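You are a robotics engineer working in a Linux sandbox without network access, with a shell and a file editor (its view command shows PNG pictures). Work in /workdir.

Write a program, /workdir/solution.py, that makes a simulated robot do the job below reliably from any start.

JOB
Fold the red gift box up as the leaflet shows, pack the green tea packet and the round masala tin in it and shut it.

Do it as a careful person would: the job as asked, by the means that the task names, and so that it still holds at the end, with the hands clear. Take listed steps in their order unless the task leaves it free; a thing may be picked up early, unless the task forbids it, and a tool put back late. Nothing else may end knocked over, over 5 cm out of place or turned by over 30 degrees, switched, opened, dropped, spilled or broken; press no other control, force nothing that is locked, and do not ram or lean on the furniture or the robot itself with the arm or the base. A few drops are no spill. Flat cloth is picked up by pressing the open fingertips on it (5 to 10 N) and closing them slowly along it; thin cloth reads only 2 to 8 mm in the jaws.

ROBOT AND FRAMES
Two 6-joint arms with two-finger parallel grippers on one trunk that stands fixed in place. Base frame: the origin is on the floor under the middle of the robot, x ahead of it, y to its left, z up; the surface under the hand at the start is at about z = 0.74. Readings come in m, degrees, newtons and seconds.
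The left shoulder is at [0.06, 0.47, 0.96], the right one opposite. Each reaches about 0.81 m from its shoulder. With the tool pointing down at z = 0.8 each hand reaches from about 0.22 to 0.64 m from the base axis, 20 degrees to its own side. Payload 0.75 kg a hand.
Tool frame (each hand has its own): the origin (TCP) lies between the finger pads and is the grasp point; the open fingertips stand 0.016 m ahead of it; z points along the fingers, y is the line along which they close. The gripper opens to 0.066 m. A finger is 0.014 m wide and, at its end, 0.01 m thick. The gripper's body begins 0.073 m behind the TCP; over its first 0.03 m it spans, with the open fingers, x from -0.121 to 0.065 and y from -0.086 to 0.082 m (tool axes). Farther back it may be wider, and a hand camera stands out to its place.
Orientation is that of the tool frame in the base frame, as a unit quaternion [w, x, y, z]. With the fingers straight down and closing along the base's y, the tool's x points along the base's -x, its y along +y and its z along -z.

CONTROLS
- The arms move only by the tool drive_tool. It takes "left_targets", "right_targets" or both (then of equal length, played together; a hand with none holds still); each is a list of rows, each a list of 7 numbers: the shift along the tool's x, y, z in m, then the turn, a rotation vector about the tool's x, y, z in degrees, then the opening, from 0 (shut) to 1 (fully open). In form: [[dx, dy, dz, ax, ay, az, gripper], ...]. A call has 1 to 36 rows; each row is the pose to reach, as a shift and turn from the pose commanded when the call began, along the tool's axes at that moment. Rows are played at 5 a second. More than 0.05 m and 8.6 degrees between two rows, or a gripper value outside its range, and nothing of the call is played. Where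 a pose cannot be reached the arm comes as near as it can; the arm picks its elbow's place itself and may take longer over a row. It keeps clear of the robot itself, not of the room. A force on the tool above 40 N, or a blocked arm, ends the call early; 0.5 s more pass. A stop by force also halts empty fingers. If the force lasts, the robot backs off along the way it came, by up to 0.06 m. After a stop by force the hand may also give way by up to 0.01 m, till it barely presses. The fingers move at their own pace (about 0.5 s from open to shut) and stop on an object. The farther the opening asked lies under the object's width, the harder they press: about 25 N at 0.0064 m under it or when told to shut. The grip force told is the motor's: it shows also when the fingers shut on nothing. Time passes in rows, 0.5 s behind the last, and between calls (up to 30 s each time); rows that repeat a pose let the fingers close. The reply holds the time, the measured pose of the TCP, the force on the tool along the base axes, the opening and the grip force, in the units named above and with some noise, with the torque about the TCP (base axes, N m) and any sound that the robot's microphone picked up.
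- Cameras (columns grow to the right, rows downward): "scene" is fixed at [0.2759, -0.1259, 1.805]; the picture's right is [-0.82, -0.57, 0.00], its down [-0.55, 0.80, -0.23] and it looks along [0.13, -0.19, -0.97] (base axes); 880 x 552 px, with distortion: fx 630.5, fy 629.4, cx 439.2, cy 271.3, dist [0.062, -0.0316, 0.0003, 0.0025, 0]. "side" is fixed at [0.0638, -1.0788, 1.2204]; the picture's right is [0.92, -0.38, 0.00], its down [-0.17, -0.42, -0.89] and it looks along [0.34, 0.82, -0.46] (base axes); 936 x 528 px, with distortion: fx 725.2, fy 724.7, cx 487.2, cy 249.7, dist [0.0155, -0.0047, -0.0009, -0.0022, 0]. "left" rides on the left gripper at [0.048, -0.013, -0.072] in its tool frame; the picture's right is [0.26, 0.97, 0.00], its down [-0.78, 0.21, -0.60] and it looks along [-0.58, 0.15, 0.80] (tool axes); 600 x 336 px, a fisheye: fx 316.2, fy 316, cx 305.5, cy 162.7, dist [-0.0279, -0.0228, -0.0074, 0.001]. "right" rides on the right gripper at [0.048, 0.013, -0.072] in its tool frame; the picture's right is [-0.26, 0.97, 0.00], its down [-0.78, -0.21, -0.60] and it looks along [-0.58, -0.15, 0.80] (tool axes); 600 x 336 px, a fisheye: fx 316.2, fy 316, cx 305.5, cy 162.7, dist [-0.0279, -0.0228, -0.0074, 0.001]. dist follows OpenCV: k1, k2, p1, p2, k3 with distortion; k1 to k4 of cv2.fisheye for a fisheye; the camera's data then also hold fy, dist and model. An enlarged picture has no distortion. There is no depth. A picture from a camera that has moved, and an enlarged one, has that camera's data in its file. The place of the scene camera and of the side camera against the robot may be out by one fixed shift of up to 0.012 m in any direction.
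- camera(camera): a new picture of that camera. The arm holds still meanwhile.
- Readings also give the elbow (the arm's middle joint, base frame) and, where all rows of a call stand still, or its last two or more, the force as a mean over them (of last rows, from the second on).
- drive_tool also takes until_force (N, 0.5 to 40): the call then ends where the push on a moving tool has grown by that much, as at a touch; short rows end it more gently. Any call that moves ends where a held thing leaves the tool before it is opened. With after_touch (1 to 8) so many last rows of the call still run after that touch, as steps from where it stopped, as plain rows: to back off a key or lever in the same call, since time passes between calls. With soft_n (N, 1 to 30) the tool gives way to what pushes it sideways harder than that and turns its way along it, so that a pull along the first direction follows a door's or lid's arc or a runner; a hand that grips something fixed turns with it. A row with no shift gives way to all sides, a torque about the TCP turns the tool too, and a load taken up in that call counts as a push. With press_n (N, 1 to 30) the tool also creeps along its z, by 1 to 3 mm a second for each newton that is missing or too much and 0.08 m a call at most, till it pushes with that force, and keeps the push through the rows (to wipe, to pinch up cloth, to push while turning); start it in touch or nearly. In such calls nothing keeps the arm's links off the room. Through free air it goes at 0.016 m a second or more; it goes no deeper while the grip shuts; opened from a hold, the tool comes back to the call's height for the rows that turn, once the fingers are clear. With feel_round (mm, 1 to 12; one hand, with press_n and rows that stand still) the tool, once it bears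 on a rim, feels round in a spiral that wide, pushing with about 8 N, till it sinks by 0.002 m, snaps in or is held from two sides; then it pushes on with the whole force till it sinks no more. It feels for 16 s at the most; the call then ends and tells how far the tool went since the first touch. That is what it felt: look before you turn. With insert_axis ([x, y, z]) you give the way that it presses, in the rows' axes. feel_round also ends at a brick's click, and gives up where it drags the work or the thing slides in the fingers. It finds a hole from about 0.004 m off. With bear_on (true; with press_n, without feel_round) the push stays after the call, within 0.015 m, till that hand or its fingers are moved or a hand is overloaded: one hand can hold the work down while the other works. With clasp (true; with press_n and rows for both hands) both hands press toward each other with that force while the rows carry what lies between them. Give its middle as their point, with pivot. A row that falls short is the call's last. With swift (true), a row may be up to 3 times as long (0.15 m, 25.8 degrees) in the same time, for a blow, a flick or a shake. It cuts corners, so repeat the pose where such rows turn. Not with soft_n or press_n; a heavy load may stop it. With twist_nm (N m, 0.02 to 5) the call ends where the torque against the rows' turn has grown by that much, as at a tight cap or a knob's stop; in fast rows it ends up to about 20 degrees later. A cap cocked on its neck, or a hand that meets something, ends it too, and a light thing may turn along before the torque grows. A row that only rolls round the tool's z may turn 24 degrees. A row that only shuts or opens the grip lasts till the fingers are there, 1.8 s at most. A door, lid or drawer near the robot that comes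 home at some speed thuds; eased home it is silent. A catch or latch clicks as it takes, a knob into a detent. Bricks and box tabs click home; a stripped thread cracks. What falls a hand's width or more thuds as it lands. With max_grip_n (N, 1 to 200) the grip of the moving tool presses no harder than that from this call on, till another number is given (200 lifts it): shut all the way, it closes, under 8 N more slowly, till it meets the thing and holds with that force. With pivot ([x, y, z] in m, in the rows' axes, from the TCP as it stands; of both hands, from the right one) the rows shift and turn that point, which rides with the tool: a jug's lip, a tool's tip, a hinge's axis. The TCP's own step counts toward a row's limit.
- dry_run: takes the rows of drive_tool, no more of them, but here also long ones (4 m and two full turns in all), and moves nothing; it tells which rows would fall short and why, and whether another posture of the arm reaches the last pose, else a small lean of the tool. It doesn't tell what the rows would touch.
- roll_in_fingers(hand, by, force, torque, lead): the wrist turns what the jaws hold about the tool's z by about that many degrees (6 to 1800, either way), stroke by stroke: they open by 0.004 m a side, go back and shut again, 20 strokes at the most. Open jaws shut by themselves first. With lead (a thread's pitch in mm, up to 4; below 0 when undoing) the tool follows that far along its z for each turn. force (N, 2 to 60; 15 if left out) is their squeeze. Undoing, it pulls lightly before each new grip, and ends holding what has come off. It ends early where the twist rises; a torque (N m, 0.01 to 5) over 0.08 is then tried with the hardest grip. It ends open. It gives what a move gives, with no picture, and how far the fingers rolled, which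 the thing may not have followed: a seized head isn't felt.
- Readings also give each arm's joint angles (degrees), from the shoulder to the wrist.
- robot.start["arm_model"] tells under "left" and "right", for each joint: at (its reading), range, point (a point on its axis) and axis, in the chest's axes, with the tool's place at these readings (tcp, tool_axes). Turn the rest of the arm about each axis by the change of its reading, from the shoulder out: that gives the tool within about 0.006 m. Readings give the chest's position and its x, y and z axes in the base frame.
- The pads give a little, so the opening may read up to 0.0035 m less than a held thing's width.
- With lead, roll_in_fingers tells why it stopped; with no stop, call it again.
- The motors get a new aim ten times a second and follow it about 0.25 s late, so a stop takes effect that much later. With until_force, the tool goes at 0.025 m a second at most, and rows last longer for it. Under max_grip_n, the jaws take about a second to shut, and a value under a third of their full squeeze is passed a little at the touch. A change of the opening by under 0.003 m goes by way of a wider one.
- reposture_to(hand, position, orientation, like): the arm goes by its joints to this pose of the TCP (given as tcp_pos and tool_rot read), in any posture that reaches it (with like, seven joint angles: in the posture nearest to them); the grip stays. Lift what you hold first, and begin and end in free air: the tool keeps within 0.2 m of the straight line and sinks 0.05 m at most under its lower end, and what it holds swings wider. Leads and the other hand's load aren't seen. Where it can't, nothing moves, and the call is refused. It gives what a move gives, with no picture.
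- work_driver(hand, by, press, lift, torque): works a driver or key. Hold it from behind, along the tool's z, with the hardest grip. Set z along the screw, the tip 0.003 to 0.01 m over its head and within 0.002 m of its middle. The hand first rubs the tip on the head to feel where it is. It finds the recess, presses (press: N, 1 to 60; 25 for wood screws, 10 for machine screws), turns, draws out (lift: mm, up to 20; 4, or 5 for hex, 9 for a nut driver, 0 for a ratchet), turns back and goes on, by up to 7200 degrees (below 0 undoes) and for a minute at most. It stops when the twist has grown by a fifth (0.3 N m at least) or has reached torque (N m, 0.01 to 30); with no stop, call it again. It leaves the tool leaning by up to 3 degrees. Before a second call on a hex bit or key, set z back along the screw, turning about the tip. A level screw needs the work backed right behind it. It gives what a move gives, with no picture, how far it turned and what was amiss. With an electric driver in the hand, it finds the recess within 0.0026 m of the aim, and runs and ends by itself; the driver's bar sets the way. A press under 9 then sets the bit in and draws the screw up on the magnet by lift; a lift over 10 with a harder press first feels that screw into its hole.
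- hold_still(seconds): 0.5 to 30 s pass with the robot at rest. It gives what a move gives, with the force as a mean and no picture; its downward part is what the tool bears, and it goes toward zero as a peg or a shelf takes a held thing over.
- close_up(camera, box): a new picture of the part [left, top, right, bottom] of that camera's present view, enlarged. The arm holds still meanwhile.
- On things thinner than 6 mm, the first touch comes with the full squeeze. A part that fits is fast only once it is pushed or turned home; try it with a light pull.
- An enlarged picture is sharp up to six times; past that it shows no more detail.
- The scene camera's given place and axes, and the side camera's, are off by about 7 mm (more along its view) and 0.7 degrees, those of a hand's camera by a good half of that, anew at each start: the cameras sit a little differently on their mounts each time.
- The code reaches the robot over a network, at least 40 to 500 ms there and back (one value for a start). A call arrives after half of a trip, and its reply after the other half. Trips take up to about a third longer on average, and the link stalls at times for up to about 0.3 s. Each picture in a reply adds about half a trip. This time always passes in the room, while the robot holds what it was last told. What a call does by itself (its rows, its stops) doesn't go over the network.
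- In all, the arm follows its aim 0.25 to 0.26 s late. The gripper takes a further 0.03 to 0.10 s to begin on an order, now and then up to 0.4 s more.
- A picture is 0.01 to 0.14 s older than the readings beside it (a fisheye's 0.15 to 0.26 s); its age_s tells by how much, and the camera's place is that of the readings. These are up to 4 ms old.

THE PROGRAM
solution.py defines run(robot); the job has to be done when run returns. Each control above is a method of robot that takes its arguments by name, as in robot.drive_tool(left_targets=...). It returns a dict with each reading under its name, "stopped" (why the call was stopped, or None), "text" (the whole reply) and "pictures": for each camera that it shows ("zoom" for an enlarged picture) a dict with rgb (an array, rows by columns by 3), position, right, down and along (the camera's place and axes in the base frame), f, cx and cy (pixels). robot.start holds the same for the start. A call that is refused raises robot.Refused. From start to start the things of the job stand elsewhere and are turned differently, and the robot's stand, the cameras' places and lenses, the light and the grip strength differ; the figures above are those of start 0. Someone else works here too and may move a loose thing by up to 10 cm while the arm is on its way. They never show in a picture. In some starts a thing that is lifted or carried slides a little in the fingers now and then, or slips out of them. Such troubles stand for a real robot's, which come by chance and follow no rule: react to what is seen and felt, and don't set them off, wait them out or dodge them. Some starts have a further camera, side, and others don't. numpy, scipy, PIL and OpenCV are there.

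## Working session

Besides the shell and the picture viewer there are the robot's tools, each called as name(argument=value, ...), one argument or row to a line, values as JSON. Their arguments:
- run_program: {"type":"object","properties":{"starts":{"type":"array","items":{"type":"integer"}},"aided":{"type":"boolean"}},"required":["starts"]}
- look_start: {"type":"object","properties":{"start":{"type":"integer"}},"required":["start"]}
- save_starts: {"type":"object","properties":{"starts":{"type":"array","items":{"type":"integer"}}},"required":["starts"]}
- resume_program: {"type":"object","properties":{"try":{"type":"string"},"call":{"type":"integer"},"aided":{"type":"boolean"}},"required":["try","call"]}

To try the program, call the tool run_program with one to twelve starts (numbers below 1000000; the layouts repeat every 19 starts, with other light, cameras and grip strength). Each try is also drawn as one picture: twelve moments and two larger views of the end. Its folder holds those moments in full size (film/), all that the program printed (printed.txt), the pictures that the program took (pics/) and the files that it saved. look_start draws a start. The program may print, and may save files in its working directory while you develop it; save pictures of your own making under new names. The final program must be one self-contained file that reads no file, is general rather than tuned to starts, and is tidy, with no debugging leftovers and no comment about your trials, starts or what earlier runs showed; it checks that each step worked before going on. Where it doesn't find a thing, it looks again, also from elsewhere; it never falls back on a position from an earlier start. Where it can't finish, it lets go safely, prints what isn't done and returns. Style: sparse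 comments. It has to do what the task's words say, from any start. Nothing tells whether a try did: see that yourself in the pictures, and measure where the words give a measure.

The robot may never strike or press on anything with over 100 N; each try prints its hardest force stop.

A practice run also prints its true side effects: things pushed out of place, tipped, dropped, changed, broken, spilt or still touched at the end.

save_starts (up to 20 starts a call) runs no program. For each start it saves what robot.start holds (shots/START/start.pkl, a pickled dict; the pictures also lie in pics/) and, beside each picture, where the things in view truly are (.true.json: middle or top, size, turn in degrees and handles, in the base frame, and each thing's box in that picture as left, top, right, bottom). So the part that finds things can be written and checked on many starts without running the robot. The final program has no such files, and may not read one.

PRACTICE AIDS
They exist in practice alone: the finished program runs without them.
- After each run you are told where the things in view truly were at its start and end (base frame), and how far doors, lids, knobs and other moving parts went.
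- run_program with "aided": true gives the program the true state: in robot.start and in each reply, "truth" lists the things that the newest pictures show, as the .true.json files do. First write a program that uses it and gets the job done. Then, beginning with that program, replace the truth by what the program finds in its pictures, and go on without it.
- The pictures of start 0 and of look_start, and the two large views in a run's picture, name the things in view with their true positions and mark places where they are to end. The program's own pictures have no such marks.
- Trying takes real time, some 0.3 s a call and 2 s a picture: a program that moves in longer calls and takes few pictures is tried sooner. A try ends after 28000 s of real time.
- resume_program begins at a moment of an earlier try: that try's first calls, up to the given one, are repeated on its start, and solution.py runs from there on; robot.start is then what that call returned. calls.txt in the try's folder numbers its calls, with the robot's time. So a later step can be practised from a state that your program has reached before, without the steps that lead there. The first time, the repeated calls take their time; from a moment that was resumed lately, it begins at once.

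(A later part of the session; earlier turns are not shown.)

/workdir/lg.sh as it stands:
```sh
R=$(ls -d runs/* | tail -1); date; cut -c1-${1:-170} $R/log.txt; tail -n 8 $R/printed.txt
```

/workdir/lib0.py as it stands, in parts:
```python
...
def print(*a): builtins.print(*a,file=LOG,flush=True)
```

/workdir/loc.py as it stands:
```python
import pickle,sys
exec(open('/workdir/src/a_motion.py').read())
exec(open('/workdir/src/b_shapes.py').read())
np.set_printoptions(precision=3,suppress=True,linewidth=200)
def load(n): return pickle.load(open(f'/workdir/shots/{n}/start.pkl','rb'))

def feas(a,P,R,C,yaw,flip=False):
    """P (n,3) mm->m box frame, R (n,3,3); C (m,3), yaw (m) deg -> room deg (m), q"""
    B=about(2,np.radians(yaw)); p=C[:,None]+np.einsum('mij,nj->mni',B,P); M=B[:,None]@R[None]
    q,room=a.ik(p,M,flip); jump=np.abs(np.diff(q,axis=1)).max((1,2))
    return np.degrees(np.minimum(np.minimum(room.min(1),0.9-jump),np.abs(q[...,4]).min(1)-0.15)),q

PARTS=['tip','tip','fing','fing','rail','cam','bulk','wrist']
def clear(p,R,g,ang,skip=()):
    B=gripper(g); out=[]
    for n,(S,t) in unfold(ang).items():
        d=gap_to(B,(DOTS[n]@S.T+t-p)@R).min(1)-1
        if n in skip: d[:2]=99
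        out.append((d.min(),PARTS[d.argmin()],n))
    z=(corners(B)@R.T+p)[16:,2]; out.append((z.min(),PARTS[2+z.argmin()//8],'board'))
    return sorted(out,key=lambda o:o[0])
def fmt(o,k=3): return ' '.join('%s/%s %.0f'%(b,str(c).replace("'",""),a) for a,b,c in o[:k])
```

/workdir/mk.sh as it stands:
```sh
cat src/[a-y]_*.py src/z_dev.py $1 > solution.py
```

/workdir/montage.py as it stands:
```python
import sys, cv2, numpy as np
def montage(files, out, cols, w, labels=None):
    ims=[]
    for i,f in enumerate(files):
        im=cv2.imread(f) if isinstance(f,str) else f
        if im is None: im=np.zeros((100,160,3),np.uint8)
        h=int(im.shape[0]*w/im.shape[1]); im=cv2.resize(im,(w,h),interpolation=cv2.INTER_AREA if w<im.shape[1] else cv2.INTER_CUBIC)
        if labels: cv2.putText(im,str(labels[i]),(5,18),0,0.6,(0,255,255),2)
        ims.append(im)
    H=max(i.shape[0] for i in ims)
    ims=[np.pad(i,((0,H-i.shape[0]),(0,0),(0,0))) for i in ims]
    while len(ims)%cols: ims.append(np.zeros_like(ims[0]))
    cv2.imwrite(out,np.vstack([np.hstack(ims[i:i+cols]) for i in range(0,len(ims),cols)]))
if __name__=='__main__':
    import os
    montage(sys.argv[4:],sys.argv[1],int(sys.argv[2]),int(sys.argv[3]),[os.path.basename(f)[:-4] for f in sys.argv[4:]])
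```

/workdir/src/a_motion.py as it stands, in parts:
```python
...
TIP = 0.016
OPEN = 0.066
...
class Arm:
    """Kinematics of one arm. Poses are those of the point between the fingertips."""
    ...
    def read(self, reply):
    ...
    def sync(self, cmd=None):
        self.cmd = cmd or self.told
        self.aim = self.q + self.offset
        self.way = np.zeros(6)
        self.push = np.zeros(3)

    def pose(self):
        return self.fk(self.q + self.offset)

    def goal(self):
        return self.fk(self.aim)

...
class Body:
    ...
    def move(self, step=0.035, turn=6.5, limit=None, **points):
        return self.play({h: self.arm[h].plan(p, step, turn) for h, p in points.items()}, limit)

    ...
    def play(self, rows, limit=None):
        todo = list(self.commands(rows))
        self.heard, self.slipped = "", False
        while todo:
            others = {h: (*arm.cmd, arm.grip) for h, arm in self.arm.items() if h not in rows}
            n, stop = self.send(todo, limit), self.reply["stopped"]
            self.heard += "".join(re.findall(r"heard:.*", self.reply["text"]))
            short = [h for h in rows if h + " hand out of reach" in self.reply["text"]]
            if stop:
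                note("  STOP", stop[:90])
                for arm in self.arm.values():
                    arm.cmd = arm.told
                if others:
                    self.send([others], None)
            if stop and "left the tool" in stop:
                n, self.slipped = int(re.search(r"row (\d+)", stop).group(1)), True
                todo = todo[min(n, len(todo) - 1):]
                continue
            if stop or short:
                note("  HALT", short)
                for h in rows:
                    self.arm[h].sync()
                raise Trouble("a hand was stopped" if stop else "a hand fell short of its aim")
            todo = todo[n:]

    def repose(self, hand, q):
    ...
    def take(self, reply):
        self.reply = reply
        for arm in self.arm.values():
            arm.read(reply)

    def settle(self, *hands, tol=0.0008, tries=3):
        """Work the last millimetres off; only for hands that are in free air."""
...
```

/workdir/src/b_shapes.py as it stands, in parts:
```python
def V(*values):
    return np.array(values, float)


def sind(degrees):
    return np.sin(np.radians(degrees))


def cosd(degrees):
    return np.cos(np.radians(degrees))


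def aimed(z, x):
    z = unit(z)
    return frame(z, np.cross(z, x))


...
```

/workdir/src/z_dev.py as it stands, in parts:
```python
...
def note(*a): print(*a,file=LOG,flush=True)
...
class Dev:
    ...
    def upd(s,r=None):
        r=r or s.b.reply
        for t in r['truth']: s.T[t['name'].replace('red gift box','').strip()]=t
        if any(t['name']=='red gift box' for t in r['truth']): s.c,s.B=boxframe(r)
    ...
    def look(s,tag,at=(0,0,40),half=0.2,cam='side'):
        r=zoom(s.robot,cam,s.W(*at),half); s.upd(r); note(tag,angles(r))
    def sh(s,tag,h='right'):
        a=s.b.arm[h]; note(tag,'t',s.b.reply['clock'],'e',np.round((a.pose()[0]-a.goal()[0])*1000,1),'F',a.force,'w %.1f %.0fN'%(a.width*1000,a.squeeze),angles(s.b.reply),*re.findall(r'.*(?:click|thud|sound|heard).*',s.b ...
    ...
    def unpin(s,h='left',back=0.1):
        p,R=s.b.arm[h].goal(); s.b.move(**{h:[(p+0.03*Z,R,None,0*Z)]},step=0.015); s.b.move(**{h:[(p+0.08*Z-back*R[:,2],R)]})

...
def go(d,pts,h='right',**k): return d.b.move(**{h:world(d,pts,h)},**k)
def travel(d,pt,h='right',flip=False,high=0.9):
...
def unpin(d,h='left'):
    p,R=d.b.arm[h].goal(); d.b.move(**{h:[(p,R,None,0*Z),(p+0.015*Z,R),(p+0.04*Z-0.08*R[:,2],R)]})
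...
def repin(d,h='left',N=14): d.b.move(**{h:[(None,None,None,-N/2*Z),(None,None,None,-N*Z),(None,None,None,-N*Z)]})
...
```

View /workdir/start0/pics/000_scene.png

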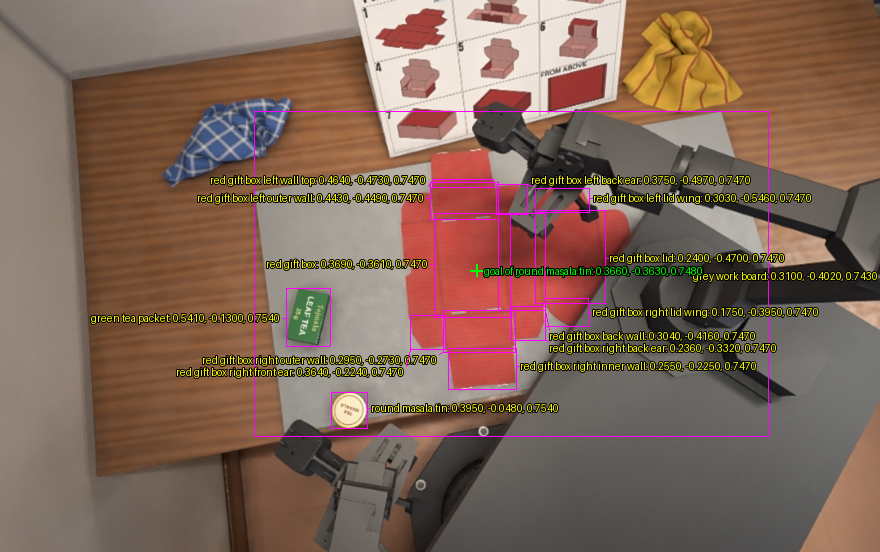

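```bash
cd /workdir
cat >> src/z_dev.py <<'E'
def wingpose(s,w,g,tilt=65,z=118,e=38,back=0,up=-1,yA=None):
    d=V(-s*sind(tilt),0,-cosd(tilt)); n=V(s*sind(w),cosd(w),0)
    c=V(s*(77.7+e*cosd(w)+7*cosd(tilt)),56-e*sind(w),z)+n*(1+5*abs(cosd(w)))
    if yA is not None: g=yA-c[1]-5
    return (c+(5+g/2)*Y-back*d,aimed(d,up*Z),g,0)
E
cat > t8.py <<'E'
from loc import *
exec(open('src/z_dev.py').read().split("def wingpose")[1].join(["def wingpose",""]))
st=load(16); a=Arm(st,'right')
for s,c,yaw in ((-1,(0.399,-0.137,.746),88),(1,(0.38,-0.145,.746),-100)):
  for tilt in (50,65,80):
    for up in (-1,1):
        W=[wingpose(s,w,g,tilt,up=up,back=bk,yA=yA) for w,g,bk,yA in ((-20,50,40,None),(-20,50,0,None),(20,50,0,None),(60,50,0,None),(90,50,0,None),(110,50,0,None),(135,0,0,60),(158,0,0,57))]
        P=np.array([w[0] for w in W])/1000; R=np.array([w[1] for w in W])
        print(s,tilt,up,[feas(a,P,R,np.array([c]),np.array([yaw]),f)[0].round() for f in (False,True)],end=' ')
        ang={'front':90,'back':90,**{(n,k):90 for n in ('front ear','back ear','outer','rim','inner') for k in (1,-1)},('wing',s):158}
        print(W[-1][2].round(),fmt(clear(W[-1][0],W[-1][1],W[-1][2],ang),5))
E
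python3 t8.py
```

```text
-1 50 -1 [array([31.]), array([31.])] 15.0 fing/(wing, -1) -0 tip/lid -0 fing/tuck 3 tip/back 53 tip/(inner, -1) 59
-1 50 1 [array([31.]), array([31.])] 15.0 fing/(wing, -1) -0 tip/lid -0 cam/tuck 3 tip/back 53 tip/(inner, -1) 59
-1 65 -1 [array([15.]), array([29.])] 15.0 tip/(wing, -1) -0 tip/lid -0 fing/tuck 14 tip/back 52 fing/(inner, -1) 58
-1 65 1 [array([29.]), array([15.])] 15.0 tip/(wing, -1) -0 tip/lid -0 fing/tuck 18 bulk/board 46 tip/back 52
-1 80 -1 [array([0.]), array([23.])] 15.0 fing/(wing, -1) -0 tip/lid -0 fing/tuck 24 fing/back 49 fing/(inner, -1) 49
-1 80 1 [array([30.]), array([0.])] 15.0 fing/(wing, -1) -0 tip/lid -0 bulk/board 14 fing/tuck 28 fing/back 45
1 50 -1 [array([36.]), array([36.])] 15.0 fing/(wing, 1) -0 tip/lid -0 fing/tuck 3 tip/back 53 tip/(inner, 1) 59
1 50 1 [array([36.]), array([36.])] 15.0 fing/(wing, 1) -0 tip/lid -0 cam/tuck 3 tip/back 53 tip/(inner, 1) 59
1 65 -1 [array([28.]), array([36.])] 15.0 tip/(wing, 1) -0 tip/lid -0 fing/tuck 14 tip/back 52 fing/(inner, 1) 58
1 65 1 [array([41.]), array([28.])] 15.0 tip/(wing, 1) -0 tip/lid -0 fing/tuck 18 bulk/board 46 tip/back 52
1 80 -1 [array([15.]), array([24.])] 15.0 fing/(wing, 1) -0 tip/lid -0 fing/tuck 24 fing/(inner, 1) 49 fing/(rim, 1) 49
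1 80 1 [array([33.]), array([15.])] 15.0 fing/(wing, 1) -0 tip/lid -0 bulk/board 14 fing/tuck 28 fing/back 45
```

```bash
cd /workdir && cat > e40.py <<'E'
def run(robot):
    d=Dev(robot,('right',)); b=d.b; a=d.r; s=-1
    repin(d,N=16)
    d.look('0',(0,0,40),.3)
    R=aimed(-Z,Y); T=lambda z,N=0: (V(s*83.6,-5,z),R,0,N)
    go(d,[T(80),T(66)]); b.settle('right'); go(d,[T(60)],step=.003)
    for N in (6,12,18,24):
        go(d,[T(60,N)]*2); d.sh('rim %d'%N)
    go(d,[T(60),T(90)],step=.01); d.look('pressed',(0,0,40),.3)
    W=lambda w,g=50,**k: wingpose(s,w,g,60,**k)
    travel(d,W(-20,back=40),high=1.0); b.settle('right',tol=.0015); go(d,[W(-20)],step=.015); d.look('behind',(s*60,40,130),.12)
    for ws in ((0,15,30),(45,60),(75,90),(100,110)):
        go(d,[W(w) for w in ws],step=.008); d.sh(ws[-1])
    d.look('110',(s*60,40,130),.12)
    go(d,[W(122,yA=66),W(135,yA=60)],step=.008); d.sh(135)
    go(d,[W(146,yA=57),W(158,yA=57),W(158,yA=57)],step=.008); d.sh(158)
    b.take(robot.hold_still(seconds=5)); d.sh('held'); d.look('158',(s*60,40,130),.12)
    go(d,[W(135,yA=60),W(110),W(90),W(75),W(75,back=50)],step=.012); d.sh('free'); d.look('end',(s*60,40,130),.12); d.look('end',(0,0,80),.3)
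E
sh mk.sh e40.py
```

```text
(no output)
```

resume_program(
  try="051_start16",
  call=359,
  aided=true,
)

```text
start 16: the program crashed; ended at 598 s after 3 calls; force stops 1, the hardest at 46 N; side effects: none; picture: runs/052_start16/film.png
truly, at the start (base frame, m): red gift box middle [0.384, -0.132, 0.747], turned -90.0 degrees; green tea packet middle [0.448, 0.246, 0.754], turned 20.0 degrees; red gift box inside top [0.388, -0.132, 0.748], turned -90.0 degrees; round masala tin middle [0.346, 0.259, 0.754], turned 31.0 degrees; red gift box front wall middle [0.299, -0.132, 0.747], turned to 0.0 degrees (shut 90.0, open 0.0); red gift box right front ear middle [0.301, -0.24, 0.747], turned to -0.0 degrees (shut 90.0, open 0.0); red gift box left front ear middle [0.301, -0.024, 0.747], turned to -0.0 degrees (shut 90.0, open 0.0); red gift box left inner wall middle [0.384, 0.045, 0.747], turned to -0.0 degrees (shut 90.0, open 0.0); red gift box right outer wall middle [0.384, -0.247, 0.747], turned to 0.0 degrees (shut 90.0, open 0.0); red gift box left outer wall middle [0.384, -0.017, 0.747], turned to 0.0 degrees (shut 90.0, open 0.0); grey work board middle [0.457, -0.132, 0.743], turned -90.0 degrees; red gift box back wall middle [0.469, -0.132, 0.747], turned to -0.0 degrees (shut 90.0, open 0.0); red gift box left wall top middle [0.384, 0.014, 0.747], turned to -0.0 degrees (shut 90.0, open 0.0); red gift box right wall top middle [0.384, -0.278, 0.747], turned to -0.0 degrees (shut 90.0, open 0.0); red gift box right back ear middle [0.467, -0.24, 0.747], turned to 0.0 degrees (shut 90.0, open 0.0); red gift box left back ear middle [0.467, -0.024, 0.747], turned to 0.0 degrees (shut 90.0, open 0.0)
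truly, at the end (base frame, m): red gift box middle [0.404, -0.133, 0.747], turned 92.0 degrees; green tea packet middle [0.448, 0.247, 0.754], turned 19.0 degrees; red gift box inside top [0.4, -0.133, 0.748], turned 92.0 degrees; round masala tin middle [0.346, 0.26, 0.754], turned 31.0 degrees; red gift box right wall top middle [0.401, -0.049, 0.805], turned to 97.2 degrees (shut 90.0, open 0.0); red gift box left wall top middle [0.407, -0.217, 0.806], turned to 78.7 degrees (shut 90.0, open 0.0); red gift box right inner wall middle [0.401, -0.052, 0.776], turned to 82.1 degrees (shut 90.0, open 0.0); red gift box right outer wall middle [0.401, -0.047, 0.776], turned to 89.5 degrees (shut 90.0, open 0.0); red gift box right front ear middle [0.434, -0.048, 0.776], turned to 89.5 degrees (shut 90.0, open 0.0); red gift box right back ear middle [0.367, -0.051, 0.776], turned to 89.5 degrees (shut 90.0, open 0.0); red gift box left inner wall middle [0.407, -0.214, 0.777], turned to 100.5 degrees (shut 90.0, open 0.0); red gift box left outer wall middle [0.407, -0.219, 0.776], turned to 89.6 degrees (shut 90.0, open 0.0); red gift box left lid wing middle [0.343, -0.235, 0.861], turned to 0.6 degrees (shut 90.0, open 0.0); red gift box left back ear middle [0.374, -0.218, 0.776], turned to 89.5 degrees (shut 90.0, open 0.0); red gift box left front ear middle [0.44, -0.216, 0.776], turned to 89.5 degrees (shut 90.0, open 0.0); red gift box right lid wing middle [0.335, -0.037, 0.861], turned to 1.2 degrees (shut 90.0, open 0.0)
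truly, parts that move: red gift box front wall turns from 90 (shut) to 0 (open) degrees: 0 at the start, 0 to 87.3 on the way, 87.3 at the end; red gift box right front ear turns from 90 (shut) to 0 (open) degrees: -0 at the start, -0 to 89.5 on the way, 89.5 at the end; red gift box left front ear turns from 90 (shut) to 0 (open) degrees: -0 at the start, -0 to 89.5 on the way, 89.5 at the end; red gift box left inner wall turns from 90 (shut) to 0 (open) degrees: -0 at the start, -0 to 106.4 on the way, 100.5 at the end; red gift box right outer wall turns from 90 (shut) to 0 (open) degrees: 0 at the start, 0 to 89.6 on the way, 89.5 at the end; red gift box left outer wall turns from 90 (shut) to 0 (open) degrees: 0 at the start, 0 to 89.7 on the way, 89.6 at the end; red gift box back wall turns from 90 (shut) to 0 (open) degrees: -0 at the start, -0 to -0 on the way, -0 at the end; red gift box left wall top turns from 90 (shut) to 0 (open) degrees: -0 at the start, -0 to 91.1 on the way, 78.7 at the end
Traceback (most recent call last):
  File "solution.py", line 520, in run
    repin(d,N=16)
    ~~~~~^^^^^^^^
  File "solution.py", line 508, in repin
    def repin(d,h='left',N=14): d.b.move(**{h:[(None,None,None,-N/2*Z),(None,None,None,-N*Z),(None,None,None,-N*Z)]})
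                                ~~~~~~~~^^^^^^^^^^^^^^^^^^^^^^^^^^^^^^^^^^^^^^^^^^^^^^^^^^^^^^^^^^^^^^^^^^^^^^^^^^^^^
  File "solution.py", line 184, in move
    return self.play({h: self.arm[h].plan(p, step, turn) for h, p in points.items()}, limit)
           ~~~~~~~~~^^^^^^^^^^^^^^^^^^^^^^^^^^^^^^^^^^^^^^^^^^^^^^^^^^^^^^^^^^^^^^^^^^^^^^^^
  File "solution.py", line 240, in play
    raise Trouble("a hand was stopped" if stop else "a hand fell short of its aim")
<run_path>.Trouble: a hand was stopped
```

```bash
cd /workdir && sh lg.sh 220
```

```text
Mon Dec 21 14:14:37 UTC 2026
  STOP stopped in row 3 (left hand): the force on the tool passed its limit at 46 N (the readings
  HALT []
    def repin(d,h='left',N=14): d.b.move(**{h:[(None,None,None,-N/2*Z),(None,None,None,-N*Z),(None,None,None,-N*Z)]})
                                ~~~~~~~~^^^^^^^^^^^^^^^^^^^^^^^^^^^^^^^^^^^^^^^^^^^^^^^^^^^^^^^^^^^^^^^^^^^^^^^^^^^^^
  File "solution.py", line 184, in move
    return self.play({h: self.arm[h].plan(p, step, turn) for h, p in points.items()}, limit)
           ~~~~~~~~~^^^^^^^^^^^^^^^^^^^^^^^^^^^^^^^^^^^^^^^^^^^^^^^^^^^^^^^^^^^^^^^^^^^^^^^^
  File "solution.py", line 240, in play
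    raise Trouble("a hand was stopped" if stop else "a hand fell short of its aim")
<run_path>.Trouble: a hand was stopped
```

```bash
cd /workdir && sed -i '/repin(d,N=16)/d' e40.py && sh mk.sh e40.py
```

```text
(no output)
```

resume_program(
  try="051_start16",
  call=359,
  aided=true,
)

```text
start 16: the program ran to its end; ended at 639 s after 34 calls; force stops 0; side effects: tea mailer front is still touched; tea mailer right inner is still touched; picture: runs/053_start16/film.png
truly, at the start (base frame, m): red gift box middle [0.384, -0.132, 0.747], turned -90.0 degrees; green tea packet middle [0.448, 0.246, 0.754], turned 20.0 degrees; red gift box inside top [0.388, -0.132, 0.748], turned -90.0 degrees; round masala tin middle [0.346, 0.259, 0.754], turned 31.0 degrees; red gift box front wall middle [0.299, -0.132, 0.747], turned to 0.0 degrees (shut 90.0, open 0.0); red gift box right front ear middle [0.301, -0.24, 0.747], turned to -0.0 degrees (shut 90.0, open 0.0); red gift box left front ear middle [0.301, -0.024, 0.747], turned to -0.0 degrees (shut 90.0, open 0.0); red gift box left inner wall middle [0.384, 0.045, 0.747], turned to -0.0 degrees (shut 90.0, open 0.0); red gift box right outer wall middle [0.384, -0.247, 0.747], turned to 0.0 degrees (shut 90.0, open 0.0); red gift box left outer wall middle [0.384, -0.017, 0.747], turned to 0.0 degrees (shut 90.0, open 0.0); grey work board middle [0.457, -0.132, 0.743], turned -90.0 degrees; red gift box back wall middle [0.469, -0.132, 0.747], turned to -0.0 degrees (shut 90.0, open 0.0); red gift box left wall top middle [0.384, 0.014, 0.747], turned to -0.0 degrees (shut 90.0, open 0.0); red gift box right wall top middle [0.384, -0.278, 0.747], turned to -0.0 degrees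 (shut 90.0, open 0.0); red gift box right back ear middle [0.467, -0.24, 0.747], turned to 0.0 degrees (shut 90.0, open 0.0); red gift box left back ear middle [0.467, -0.024, 0.747], turned to 0.0 degrees (shut 90.0, open 0.0)
truly, at the end (base frame, m): red gift box middle [0.395, -0.104, 0.828], turned 86.0 degrees; green tea packet middle [0.448, 0.247, 0.754], turned 19.0 degrees; red gift box inside top [0.391, -0.103, 0.828], turned 86.0 degrees; round masala tin middle [0.346, 0.26, 0.754], turned 31.0 degrees; red gift box right inner wall middle [0.399, -0.051, 0.76], turned to 82.6 degrees (shut 90.0, open 0.0); red gift box right wall top middle [0.401, -0.023, 0.767], turned to 97.8 degrees (shut 90.0, open 0.0); red gift box right outer wall middle [0.399, -0.049, 0.756], turned to 89.6 degrees (shut 90.0, open 0.0); red gift box right front ear middle [0.432, -0.053, 0.758], turned to 89.5 degrees (shut 90.0, open 0.0); red gift box right back ear middle [0.365, -0.047, 0.758], turned to 89.4 degrees (shut 90.0, open 0.0); red gift box front wall middle [0.454, -0.082, 0.837], turned to 87.2 degrees (shut 90.0, open 0.0); red gift box back wall middle [0.339, -0.073, 0.837], turned to 85.3 degrees (shut 90.0, open 0.0); red gift box right lid wing middle [0.341, 0.04, 0.773], turned to 22.6 degrees (shut 90.0, open 0.0); grey work board middle [0.458, -0.131, 0.743], turned -90.0 degrees; red gift box lid middle [0.33, 0.006, 0.864], turned to -7.5 degrees (shut 90.0, open 0.0); red gift box left inner wall middle [0.395, -0.103, 0.914], turned to 88.8 degrees (shut 90.0, open 0.0); red gift box left wall top middle [0.397, -0.077, 0.926], turned to 91.2 degrees (shut 90.0, open 0.0)
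truly, parts that move: red gift box front wall turns from 90 (shut) to 0 (open) degrees: 0 at the start, 0 to 87.3 on the way, 87.2 at the end; red gift box right front ear turns from 90 (shut) to 0 (open) degrees: -0 at the start, -0 to 89.5 on the way, 89.5 at the end; red gift box left front ear turns from 90 (shut) to 0 (open) degrees: -0 at the start, -0 to 89.8 on the way, 89.5 at the end; red gift box left inner wall turns from 90 (shut) to 0 (open) degrees: -0 at the start, -0 to 100.9 on the way, 88.8 at the end; red gift box right outer wall turns from 90 (shut) to 0 (open) degrees: 0 at the start, 0 to 89.6 on the way, 89.6 at the end; red gift box left outer wall turns from 90 (shut) to 0 (open) degrees: 0 at the start, 0 to 90.3 on the way, 89.5 at the end; red gift box back wall turns from 90 (shut) to 0 (open) degrees: -0 at the start, -0 to 85.4 on the way, 85.3 at the end; red gift box left wall top turns from 90 (shut) to 0 (open) degrees: -0 at the start, -0 to 91.5 on the way, 91.2 at the end
```

```bash
cd /workdir && sh lg.sh 220
```

```text
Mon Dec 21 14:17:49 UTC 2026
0 lbe=90 lfe=90 liw=101 low=90 lwt=78 rbe=90 rfe=90 riw=82 row=90 rwt=97 box [0.399, -0.137, 0.747] yaw 88.0 tilt 0
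rim 6 t 601.6 e [0.8 0.4 0.9] F [ 0.4  1.  11.5] w 0.0 26N lbe=90 lfe=90 liw=91 low=90 lwt=88 rbe=90 rfe=90 riw=82 row=90 rwt=97 box [0.4, -0.136, 0.747] yaw 89.0 tilt 0
rim 12 t 602.7 e [ 1.  -0.1  0.8] F [-1.7 -2.3 17.2] w 0.0 26N lbe=90 lfe=90 liw=91 low=90 lwt=89 rbe=90 rfe=90 riw=82 row=90 rwt=97 box [0.4, -0.136, 0.747] yaw 89.0 tilt 0
rim 18 t 603.8 e [ 1.1 -0.2  0.8] F [-0.7  0.1 22. ] w 0.0 26N lbe=90 lfe=90 liw=91 low=90 lwt=90 rbe=90 rfe=90 riw=82 row=90 rwt=97 box [0.4, -0.136, 0.747] yaw 89.0 tilt 0
rim 24 t 604.9 e [ 1.1 -0.2  0.7] F [-1.3 -0.8 26. ] w 0.0 25N lbe=90 lfe=90 liw=89 low=90 lwt=91 rbe=90 rfe=90 riw=82 row=90 rwt=97 box [0.4, -0.136, 0.747] yaw 89.0 tilt 0
pressed lbe=90 lfe=90 liw=89 low=90 lwt=92 rbe=90 rfe=90 riw=82 row=90 rwt=97 box [0.4, -0.136, 0.747] yaw 89.0 tilt 0
behind bw=85 fw=87 lbe=90 rbe=90 rfe=90 riw=82 rlw=2 row=90 rwt=97 box [0.402, -0.135, 0.748] yaw 90.0 tilt 0
30 t 620.8 e [-4.2 -0.7 -2.1] F [-5.1 -0.4  2.6] w 49.6 0N bw=85 fw=87 lbe=90 llw=15 l=5 rbe=90 rfe=90 riw=82 rlw=-5 row=90 rwt=97 box [0.406, -0.132, 0.748] yaw 93.0 tilt 1
60 t 622.3 e [-0. -3. -2.] F [-3.8 -4.4  3.2] w 50.0 0N bw=85 fw=87 lbe=90 llw=40 lwt=91 l=6 rbe=90 rfe=90 riw=82 rlw=-5 row=90 rwt=97 box [0.408, -0.13, 0.749] yaw 94.0 tilt 1
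90 t 623.8 e [ 2.4 -4.3 -1.5] F [-4.6 -2.8  2.7] w 50.1 0N bw=85 fw=87 lbe=90 llw=73 lwt=91 l=4 rbe=90 rfe=90 riw=82 row=90 rwt=97 box [0.409, -0.13, 0.749] yaw 95.0 tilt 1
110 t 624.9 e [ 2.5 -3.7 -1.3] F [-3.5 -3.6  2.1] w 50.1 0N bw=85 fw=87 lbe=90 llw=95 lwt=91 l=2 rbe=90 rfe=90 riw=82 row=90 rwt=97 box [0.409, -0.13, 0.749] yaw 95.0 tilt 1
110 bw=85 fw=87 lbe=90 llw=95 lwt=91 l=2 rbe=90 rfe=90 riw=82 row=90 rwt=97 box [0.409, -0.13, 0.749] yaw 95.0 tilt 1
135 t 626.7 e [-0.1 -2.2 -1.8] F [-4.6 -2.6  2.6] w 29.1 0N bw=85 fw=87 lbe=90 liw=89 low=90 rbe=89 rfe=90 riw=82 rlw=16 row=90 rwt=98 box [0.396, -0.109, 0.827] yaw 86.0 tilt 70
158 t 628.0 e [ 1.  -2.4 -1.6] F [ 6.1  0.6 -3. ] w 15.0 0N bw=85 fw=87 lbe=90 liw=89 low=90 rbe=89 rfe=90 riw=83 rlw=16 row=90 rwt=98 box [0.396, -0.109, 0.827] yaw 86.0 tilt 70
held t 633.7 e [ 0.3 -2.4 -1.6] F [ 4.9  0.5 -2.1] w 15.0 0N bw=85 fw=87 lbe=90 liw=89 low=90 rbe=89 rfe=90 riw=83 rlw=19 row=90 rwt=98 box [0.395, -0.106, 0.827] yaw 86.0 tilt 71
158 bw=85 fw=87 lbe=90 liw=89 low=90 rbe=89 rfe=90 riw=83 rlw=20 row=90 rwt=98 box [0.395, -0.106, 0.827] yaw 86.0 tilt 71
free t 637.9 e [ 1.  -0.7 -2. ] F [ 4.3  2.1 -2.3] w 50.1 0N bw=85 fw=87 liw=89 lwt=91 l=-7 rbe=89 rfe=90 riw=83 rlw=22 row=90 rwt=98 box [0.395, -0.105, 0.828] yaw 86.0 tilt 71
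end bw=85 fw=87 liw=89 lwt=91 l=-7 rbe=89 rfe=90 riw=83 rlw=22 row=90 rwt=98 box [0.395, -0.105, 0.828] yaw 86.0 tilt 71
end bw=85 fw=87 liw=89 lwt=91 l=-8 rbe=89 rfe=90 riw=83 rlw=22 row=90 rwt=98 box [0.395, -0.104, 0.828] yaw 86.0 tilt 71
```

```bash
cd /workdir && ls runs/053_start16/pics/*.png; python3 montage.py v/m.png 3 560 $(ls runs/053_start16/pics/*zoom.png | tail -6); tail -40 runs/053_start16/calls.txt | head -20
```

```text
runs/053_start16/pics/423_zoom.png
runs/053_start16/pics/425_side.png
runs/053_start16/pics/426_zoom.png
runs/053_start16/pics/437_zoom.png
runs/053_start16/pics/445_zoom.png
runs/053_start16/pics/450_zoom.png
runs/053_start16/pics/455_zoom.png
runs/053_start16/pics/457_zoom.png
runs/053_start16/pics/458_zoom.png
354 588.8 s drive_tool
355 589.9 s drive_tool
356 590.9 s drive_tool
357 592.0 s drive_tool
358 594.1 s drive_tool
359 594.0 s close_up
360 595.0 s reposture_to
361 595.2 s camera
362 595.5 s close_up
363 596.7 s drive_tool
364 597.6 s drive_tool
365 598.5 s drive_tool
366 599.4 s drive_tool
367 600.5 s drive_tool
368 601.6 s drive_tool
369 602.7 s drive_tool
370 603.8 s drive_tool
371 604.9 s drive_tool
372 606.4 s drive_tool
373 606.6 s close_up
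```

View /workdir/v/m.png

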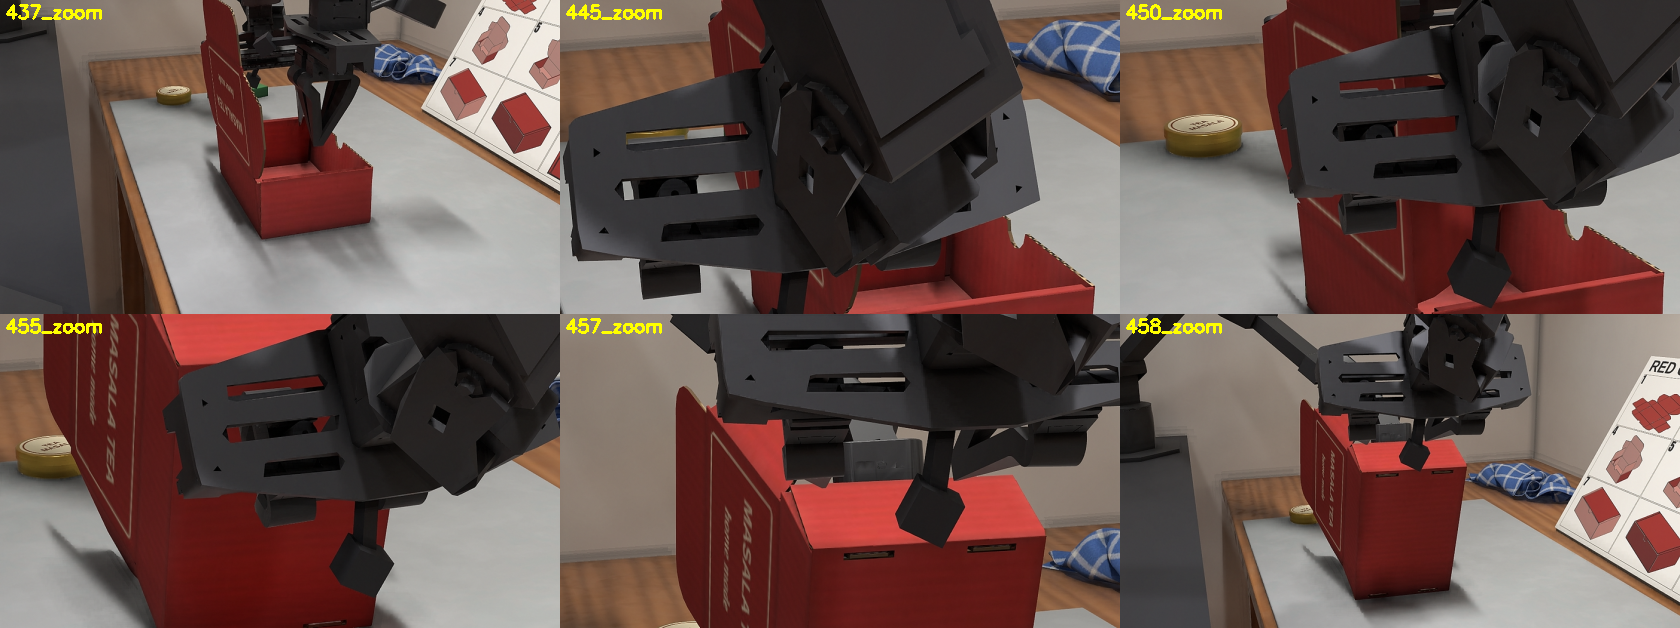

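```bash
cd /workdir
python3 - <<'E'
s=open('src/a_motion.py').read()
s=s.replace('''            short = [h for h in rows''','''            if "heard:" in self.reply["text"]:
                note("  HEARD", self.reply["clock"], re.findall(r"heard:.*", self.reply["text"]))
            short = [h for h in rows''')
open('src/a_motion.py','w').write(s)
E
cat >> src/z_dev.py <<'E'
def holdfront(d,s,tilt=50,x=27,z=41,N=10,end=-1,h='left'):
    w=V(-s*sind(tilt),0,-cosd(tilt)); R=aimed(w,-Z); p=V(s*x,end*57,z)
    travel(d,(p+40*Z,R,30,0),h,high=.9); d.b.settle(h,tol=.0015); go(d,[(p,R,30,0)],h,step=.012)
    go(d,[(p,R,g,0) for g in (15,0,0,0,0)]+[(p,R,0,N/2),(p,R,0,N),(p,R,0,N)],h); d.sh('holding',h); d.upd()
def letfront(d,h='left'):
    p,R=d.b.arm[h].goal(); d.b.move(**{h:[(p,R,0,0*Z),(p,R,.015),(p,R,.03),(p,R,.03),(p+0.045*Z,R),(p+0.07*Z-0.06*R[:,2],R)]})
E
cat > e41.py <<'E'
def run(robot):
    d=Dev(robot,('right',)); b=d.b; a=d.r; s=-1
    d.l.sync(); unpin(d); b.repose('left',d.l.aim)
    d.look('0',(0,0,40),.3)
    W=lambda w,g=50,**k: wingpose(s,w,g,60,z=112,**k)
    travel(d,W(-20,back=40),high=1.0)
    holdfront(d,1); d.look('held',(0,0,80),.3)
    b.settle('right',tol=.0015); go(d,[W(-20)],step=.015); d.look('behind',(s*60,40,130),.12)
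    for ws in ((0,15,30),(45,60),(75,90),(100,110)):
        go(d,[W(w) for w in ws],step=.008); d.sh(ws[-1])
    go(d,[W(122,yA=66),W(135,yA=60)],step=.008); d.sh(135)
    go(d,[W(146,yA=57),W(158,yA=57),W(158,yA=57)],step=.008); d.sh(158)
    b.take(robot.hold_still(seconds=5)); d.sh('held'); d.look('158',(0,40,130),.12,cam='scene')
    go(d,[W(135,yA=60),W(110),W(90),W(75),W(75,back=50)],step=.012); d.sh('free'); d.look('end',(s*60,40,130),.12); d.look('end',(0,0,80),.3)
E
sh mk.sh e41.py
```

```text
(no output)
```

resume_program(
  try="053_start16",
  call=373,
  aided=true,
)

```text
start 16: the program ran to its end; ended at 646 s after 28 calls; force stops 0; side effects: none; picture: runs/054_start16/film.png
truly, at the start (base frame, m): red gift box middle [0.384, -0.132, 0.747], turned -90.0 degrees; green tea packet middle [0.448, 0.246, 0.754], turned 20.0 degrees; red gift box inside top [0.388, -0.132, 0.748], turned -90.0 degrees; round masala tin middle [0.346, 0.259, 0.754], turned 31.0 degrees; red gift box front wall middle [0.299, -0.132, 0.747], turned to 0.0 degrees (shut 90.0, open 0.0); red gift box right front ear middle [0.301, -0.24, 0.747], turned to -0.0 degrees (shut 90.0, open 0.0); red gift box left front ear middle [0.301, -0.024, 0.747], turned to -0.0 degrees (shut 90.0, open 0.0); red gift box left inner wall middle [0.384, 0.045, 0.747], turned to -0.0 degrees (shut 90.0, open 0.0); red gift box right outer wall middle [0.384, -0.247, 0.747], turned to 0.0 degrees (shut 90.0, open 0.0); red gift box left outer wall middle [0.384, -0.017, 0.747], turned to 0.0 degrees (shut 90.0, open 0.0); grey work board middle [0.457, -0.132, 0.743], turned -90.0 degrees; red gift box back wall middle [0.469, -0.132, 0.747], turned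 to -0.0 degrees (shut 90.0, open 0.0); red gift box left wall top middle [0.384, 0.014, 0.747], turned to -0.0 degrees (shut 90.0, open 0.0); red gift box right wall top middle [0.384, -0.278, 0.747], turned to -0.0 degrees (shut 90.0, open 0.0); red gift box right back ear middle [0.467, -0.24, 0.747], turned to 0.0 degrees (shut 90.0, open 0.0); red gift box left back ear middle [0.467, -0.024, 0.747], turned to 0.0 degrees (shut 90.0, open 0.0)
truly, at the end (base frame, m): red gift box middle [0.409, -0.063, 0.827], turned 83.0 degrees; green tea packet middle [0.448, 0.247, 0.754], turned 19.0 degrees; red gift box inside top [0.406, -0.062, 0.827], turned 83.0 degrees; round masala tin middle [0.346, 0.26, 0.754], turned 31.0 degrees; red gift box front wall middle [0.47, -0.044, 0.837], turned to 87.3 degrees (shut 90.0, open 0.0); red gift box left front ear middle [0.442, -0.07, 0.915], turned to 89.5 degrees (shut 90.0, open 0.0); red gift box left wall top middle [0.412, -0.039, 0.926], turned to 91.4 degrees (shut 90.0, open 0.0); red gift box left inner wall middle [0.409, -0.065, 0.913], turned to 88.9 degrees (shut 90.0, open 0.0); red gift box left outer wall middle [0.409, -0.067, 0.917], turned to 89.5 degrees (shut 90.0, open 0.0); red gift box right front ear middle [0.449, -0.011, 0.759], turned to 89.5 degrees (shut 90.0, open 0.0); red gift box right wall top middle [0.42, 0.02, 0.769], turned to 97.1 degrees (shut 90.0, open 0.0); red gift box back wall middle [0.355, -0.029, 0.837], turned to 85.4 degrees (shut 90.0, open 0.0); red gift box right inner wall middle [0.416, -0.007, 0.762], turned to 82.1 degrees (shut 90.0, open 0.0); red gift box right outer wall middle [0.417, -0.005, 0.757], turned to 89.5 degrees (shut 90.0, open 0.0); red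 gift box left back ear middle [0.376, -0.062, 0.915], turned to 89.5 degrees (shut 90.0, open 0.0); red gift box lid middle [0.357, 0.049, 0.867], turned to -1.0 degrees (shut 90.0, open 0.0)
truly, parts that move: red gift box front wall turns from 90 (shut) to 0 (open) degrees: 0 at the start, 0 to 87.3 on the way, 87.3 at the end; red gift box right front ear turns from 90 (shut) to 0 (open) degrees: -0 at the start, -0 to 89.5 on the way, 89.5 at the end; red gift box left front ear turns from 90 (shut) to 0 (open) degrees: -0 at the start, -0 to 89.8 on the way, 89.5 at the end; red gift box left inner wall turns from 90 (shut) to 0 (open) degrees: -0 at the start, -0 to 100.9 on the way, 88.9 at the end; red gift box right outer wall turns from 90 (shut) to 0 (open) degrees: 0 at the start, 0 to 89.5 on the way, 89.5 at the end; red gift box left outer wall turns from 90 (shut) to 0 (open) degrees: 0 at the start, 0 to 90.3 on the way, 89.5 at the end; red gift box back wall turns from 90 (shut) to 0 (open) degrees: -0 at the start, -0 to 85.4 on the way, 85.4 at the end; red gift box left wall top turns from 90 (shut) to 0 (open) degrees: -0 at the start, -0 to 91.5 on the way, 91.4 at the end
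```

```bash
cd /workdir && sh lg.sh 220; R=$(ls -d runs/* | tail -1); python3 montage.py v/m.png 3 560 $(ls $R/pics/*zoom.png | tail -6)
```

```text
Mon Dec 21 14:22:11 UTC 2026
0 bw=85 fw=87 lbe=90 lfe=90 liw=89 low=90 lwt=92 rfe=90 riw=82 rwt=97 box [0.393, -0.057, 0.827] yaw 86.0 tilt 69
holding t 625.4 e [ -4.    8.  -22.9] F [-0.6 -0.6  1.5] w 0.0 27N bw=85 fw=87 lbe=90 lfe=90 liw=89 low=90 lwt=91 rfe=90 riw=82 row=90 rwt=97 box [0.409, -0.063, 0.827] yaw 83.0 tilt 69
held bw=85 fw=87 lbe=90 lfe=90 liw=89 low=90 lwt=91 rfe=90 riw=82 row=90 rwt=97 box [0.409, -0.063, 0.827] yaw 83.0 tilt 69
behind bw=85 fw=87 lbe=90 lfe=90 liw=89 low=90 lwt=91 rfe=90 riw=82 row=90 rwt=97 box [0.409, -0.063, 0.827] yaw 83.0 tilt 69
30 t 630.1 e [-1.9  0.4 -0.5] F [-5.2 -2.8  0.4] w 49.9 0N bw=85 fw=87 lbe=90 lfe=90 liw=89 low=90 lwt=91 rfe=90 riw=82 row=90 rwt=97 box [0.409, -0.063, 0.827] yaw 83.0 tilt 69
60 t 631.6 e [ 0.  -1.6 -0.7] F [-4.4 -1.9 -0.3] w 49.9 0N bw=85 fw=87 lbe=90 lfe=90 liw=89 low=90 lwt=91 rfe=90 riw=82 row=90 rwt=97 box [0.409, -0.063, 0.827] yaw 83.0 tilt 69
90 t 633.1 e [-0.3 -0.8 -0.2] F [-5.2 -3.2  2.1] w 49.9 0N bw=85 fw=87 lbe=90 lfe=90 liw=89 low=90 lwt=91 rfe=90 riw=82 row=90 rwt=97 box [0.409, -0.063, 0.827] yaw 83.0 tilt 69
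110 t 634.2 e [-0.7 -0.4 -0.1] F [-4.1 -3.2  0.4] w 49.9 0N bw=85 fw=87 lbe=90 lfe=90 liw=89 low=90 lwt=91 rfe=90 riw=82 row=90 rwt=97 box [0.409, -0.063, 0.827] yaw 83.0 tilt 69
135 t 635.3 e [ 0.6 -1.2 -0.1] F [-4.2 -3.   0.6] w 29.4 0N bw=85 fw=87 lbe=90 lfe=90 liw=89 low=90 lwt=91 rfe=90 riw=82 row=90 rwt=97 box [0.409, -0.063, 0.827] yaw 83.0 tilt 69
158 t 636.6 e [ 0.7 -0.7 -0.6] F [-4.1 -3.4  1.6] w 14.9 0N bw=85 fw=87 lbe=90 lfe=90 liw=89 low=90 lwt=91 rfe=90 riw=82 row=90 rwt=97 box [0.409, -0.063, 0.827] yaw 83.0 tilt 69
held t 642.4 e [ 1.3 -0.1 -0.2] F [-2.4 -3.   2.5] w 14.9 0N bw=85 fw=87 lbe=90 lfe=90 liw=89 low=90 lwt=91 rfe=90 riw=82 row=90 rwt=97 box [0.409, -0.063, 0.827] yaw 83.0 tilt 69
158 bw=85 fw=87 lbe=90 lfe=90 liw=89 low=90 lwt=91 rfe=90 riw=82 row=90 rwt=97 box [0.409, -0.063, 0.827] yaw 83.0 tilt 69
free t 645.8 e [-0.5  0.3  1.3] F [ 4.8  3.  -2.6] w 50.0 0N bw=85 fw=87 lbe=90 lfe=90 liw=89 low=90 lwt=91 rfe=90 riw=82 row=90 rwt=97 box [0.409, -0.063, 0.827] yaw 83.0 tilt 69
end bw=85 fw=87 lbe=90 lfe=90 liw=89 low=90 lwt=91 rfe=90 riw=82 row=90 rwt=97 box [0.409, -0.063, 0.827] yaw 83.0 tilt 69
end bw=85 fw=87 lbe=90 lfe=90 liw=89 low=90 lwt=91 rfe=90 riw=82 row=90 rwt=97 box [0.409, -0.063, 0.827] yaw 83.0 tilt 69
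```

View /workdir/v/m.png

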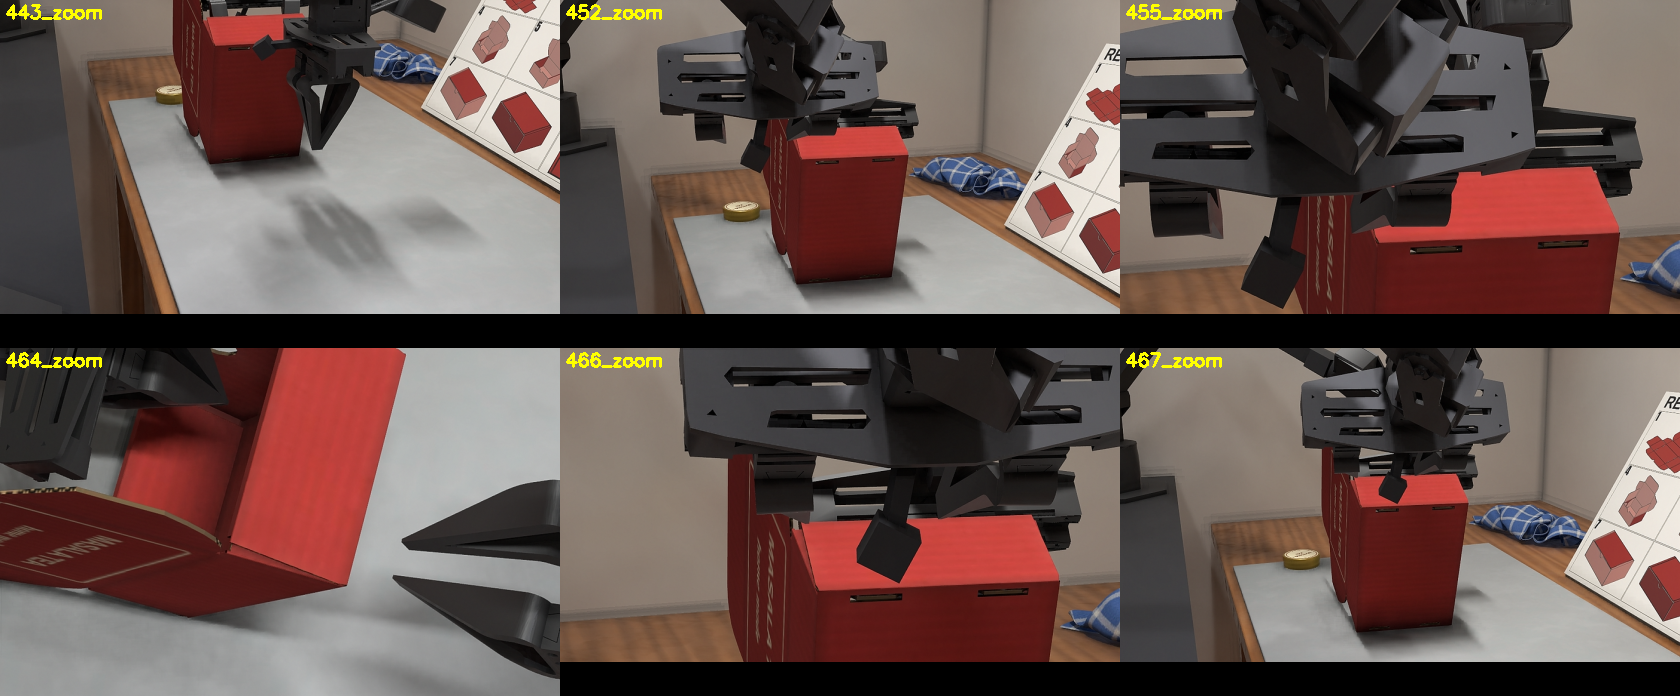

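```bash
cd /workdir && cat >> src/z_dev.py <<'E'
def liftleft(d):
    a=d.l; p,R=a.pose(); up=R.T@Z
    d.b.take(d.robot.drive_tool(left_targets=[[*map(float,up*t),0,0,0,a.width/OPEN] for t in (.01,.02,.03,.04,.05,.06,.07)])); a.sync(); d.b.repose('left',a.aim)
E
sed -i "s/d.l.sync(); unpin(d); b.repose('left',d.l.aim)/liftleft(d)/" e41.py; sh mk.sh e41.py
```

```text
(no output)
```

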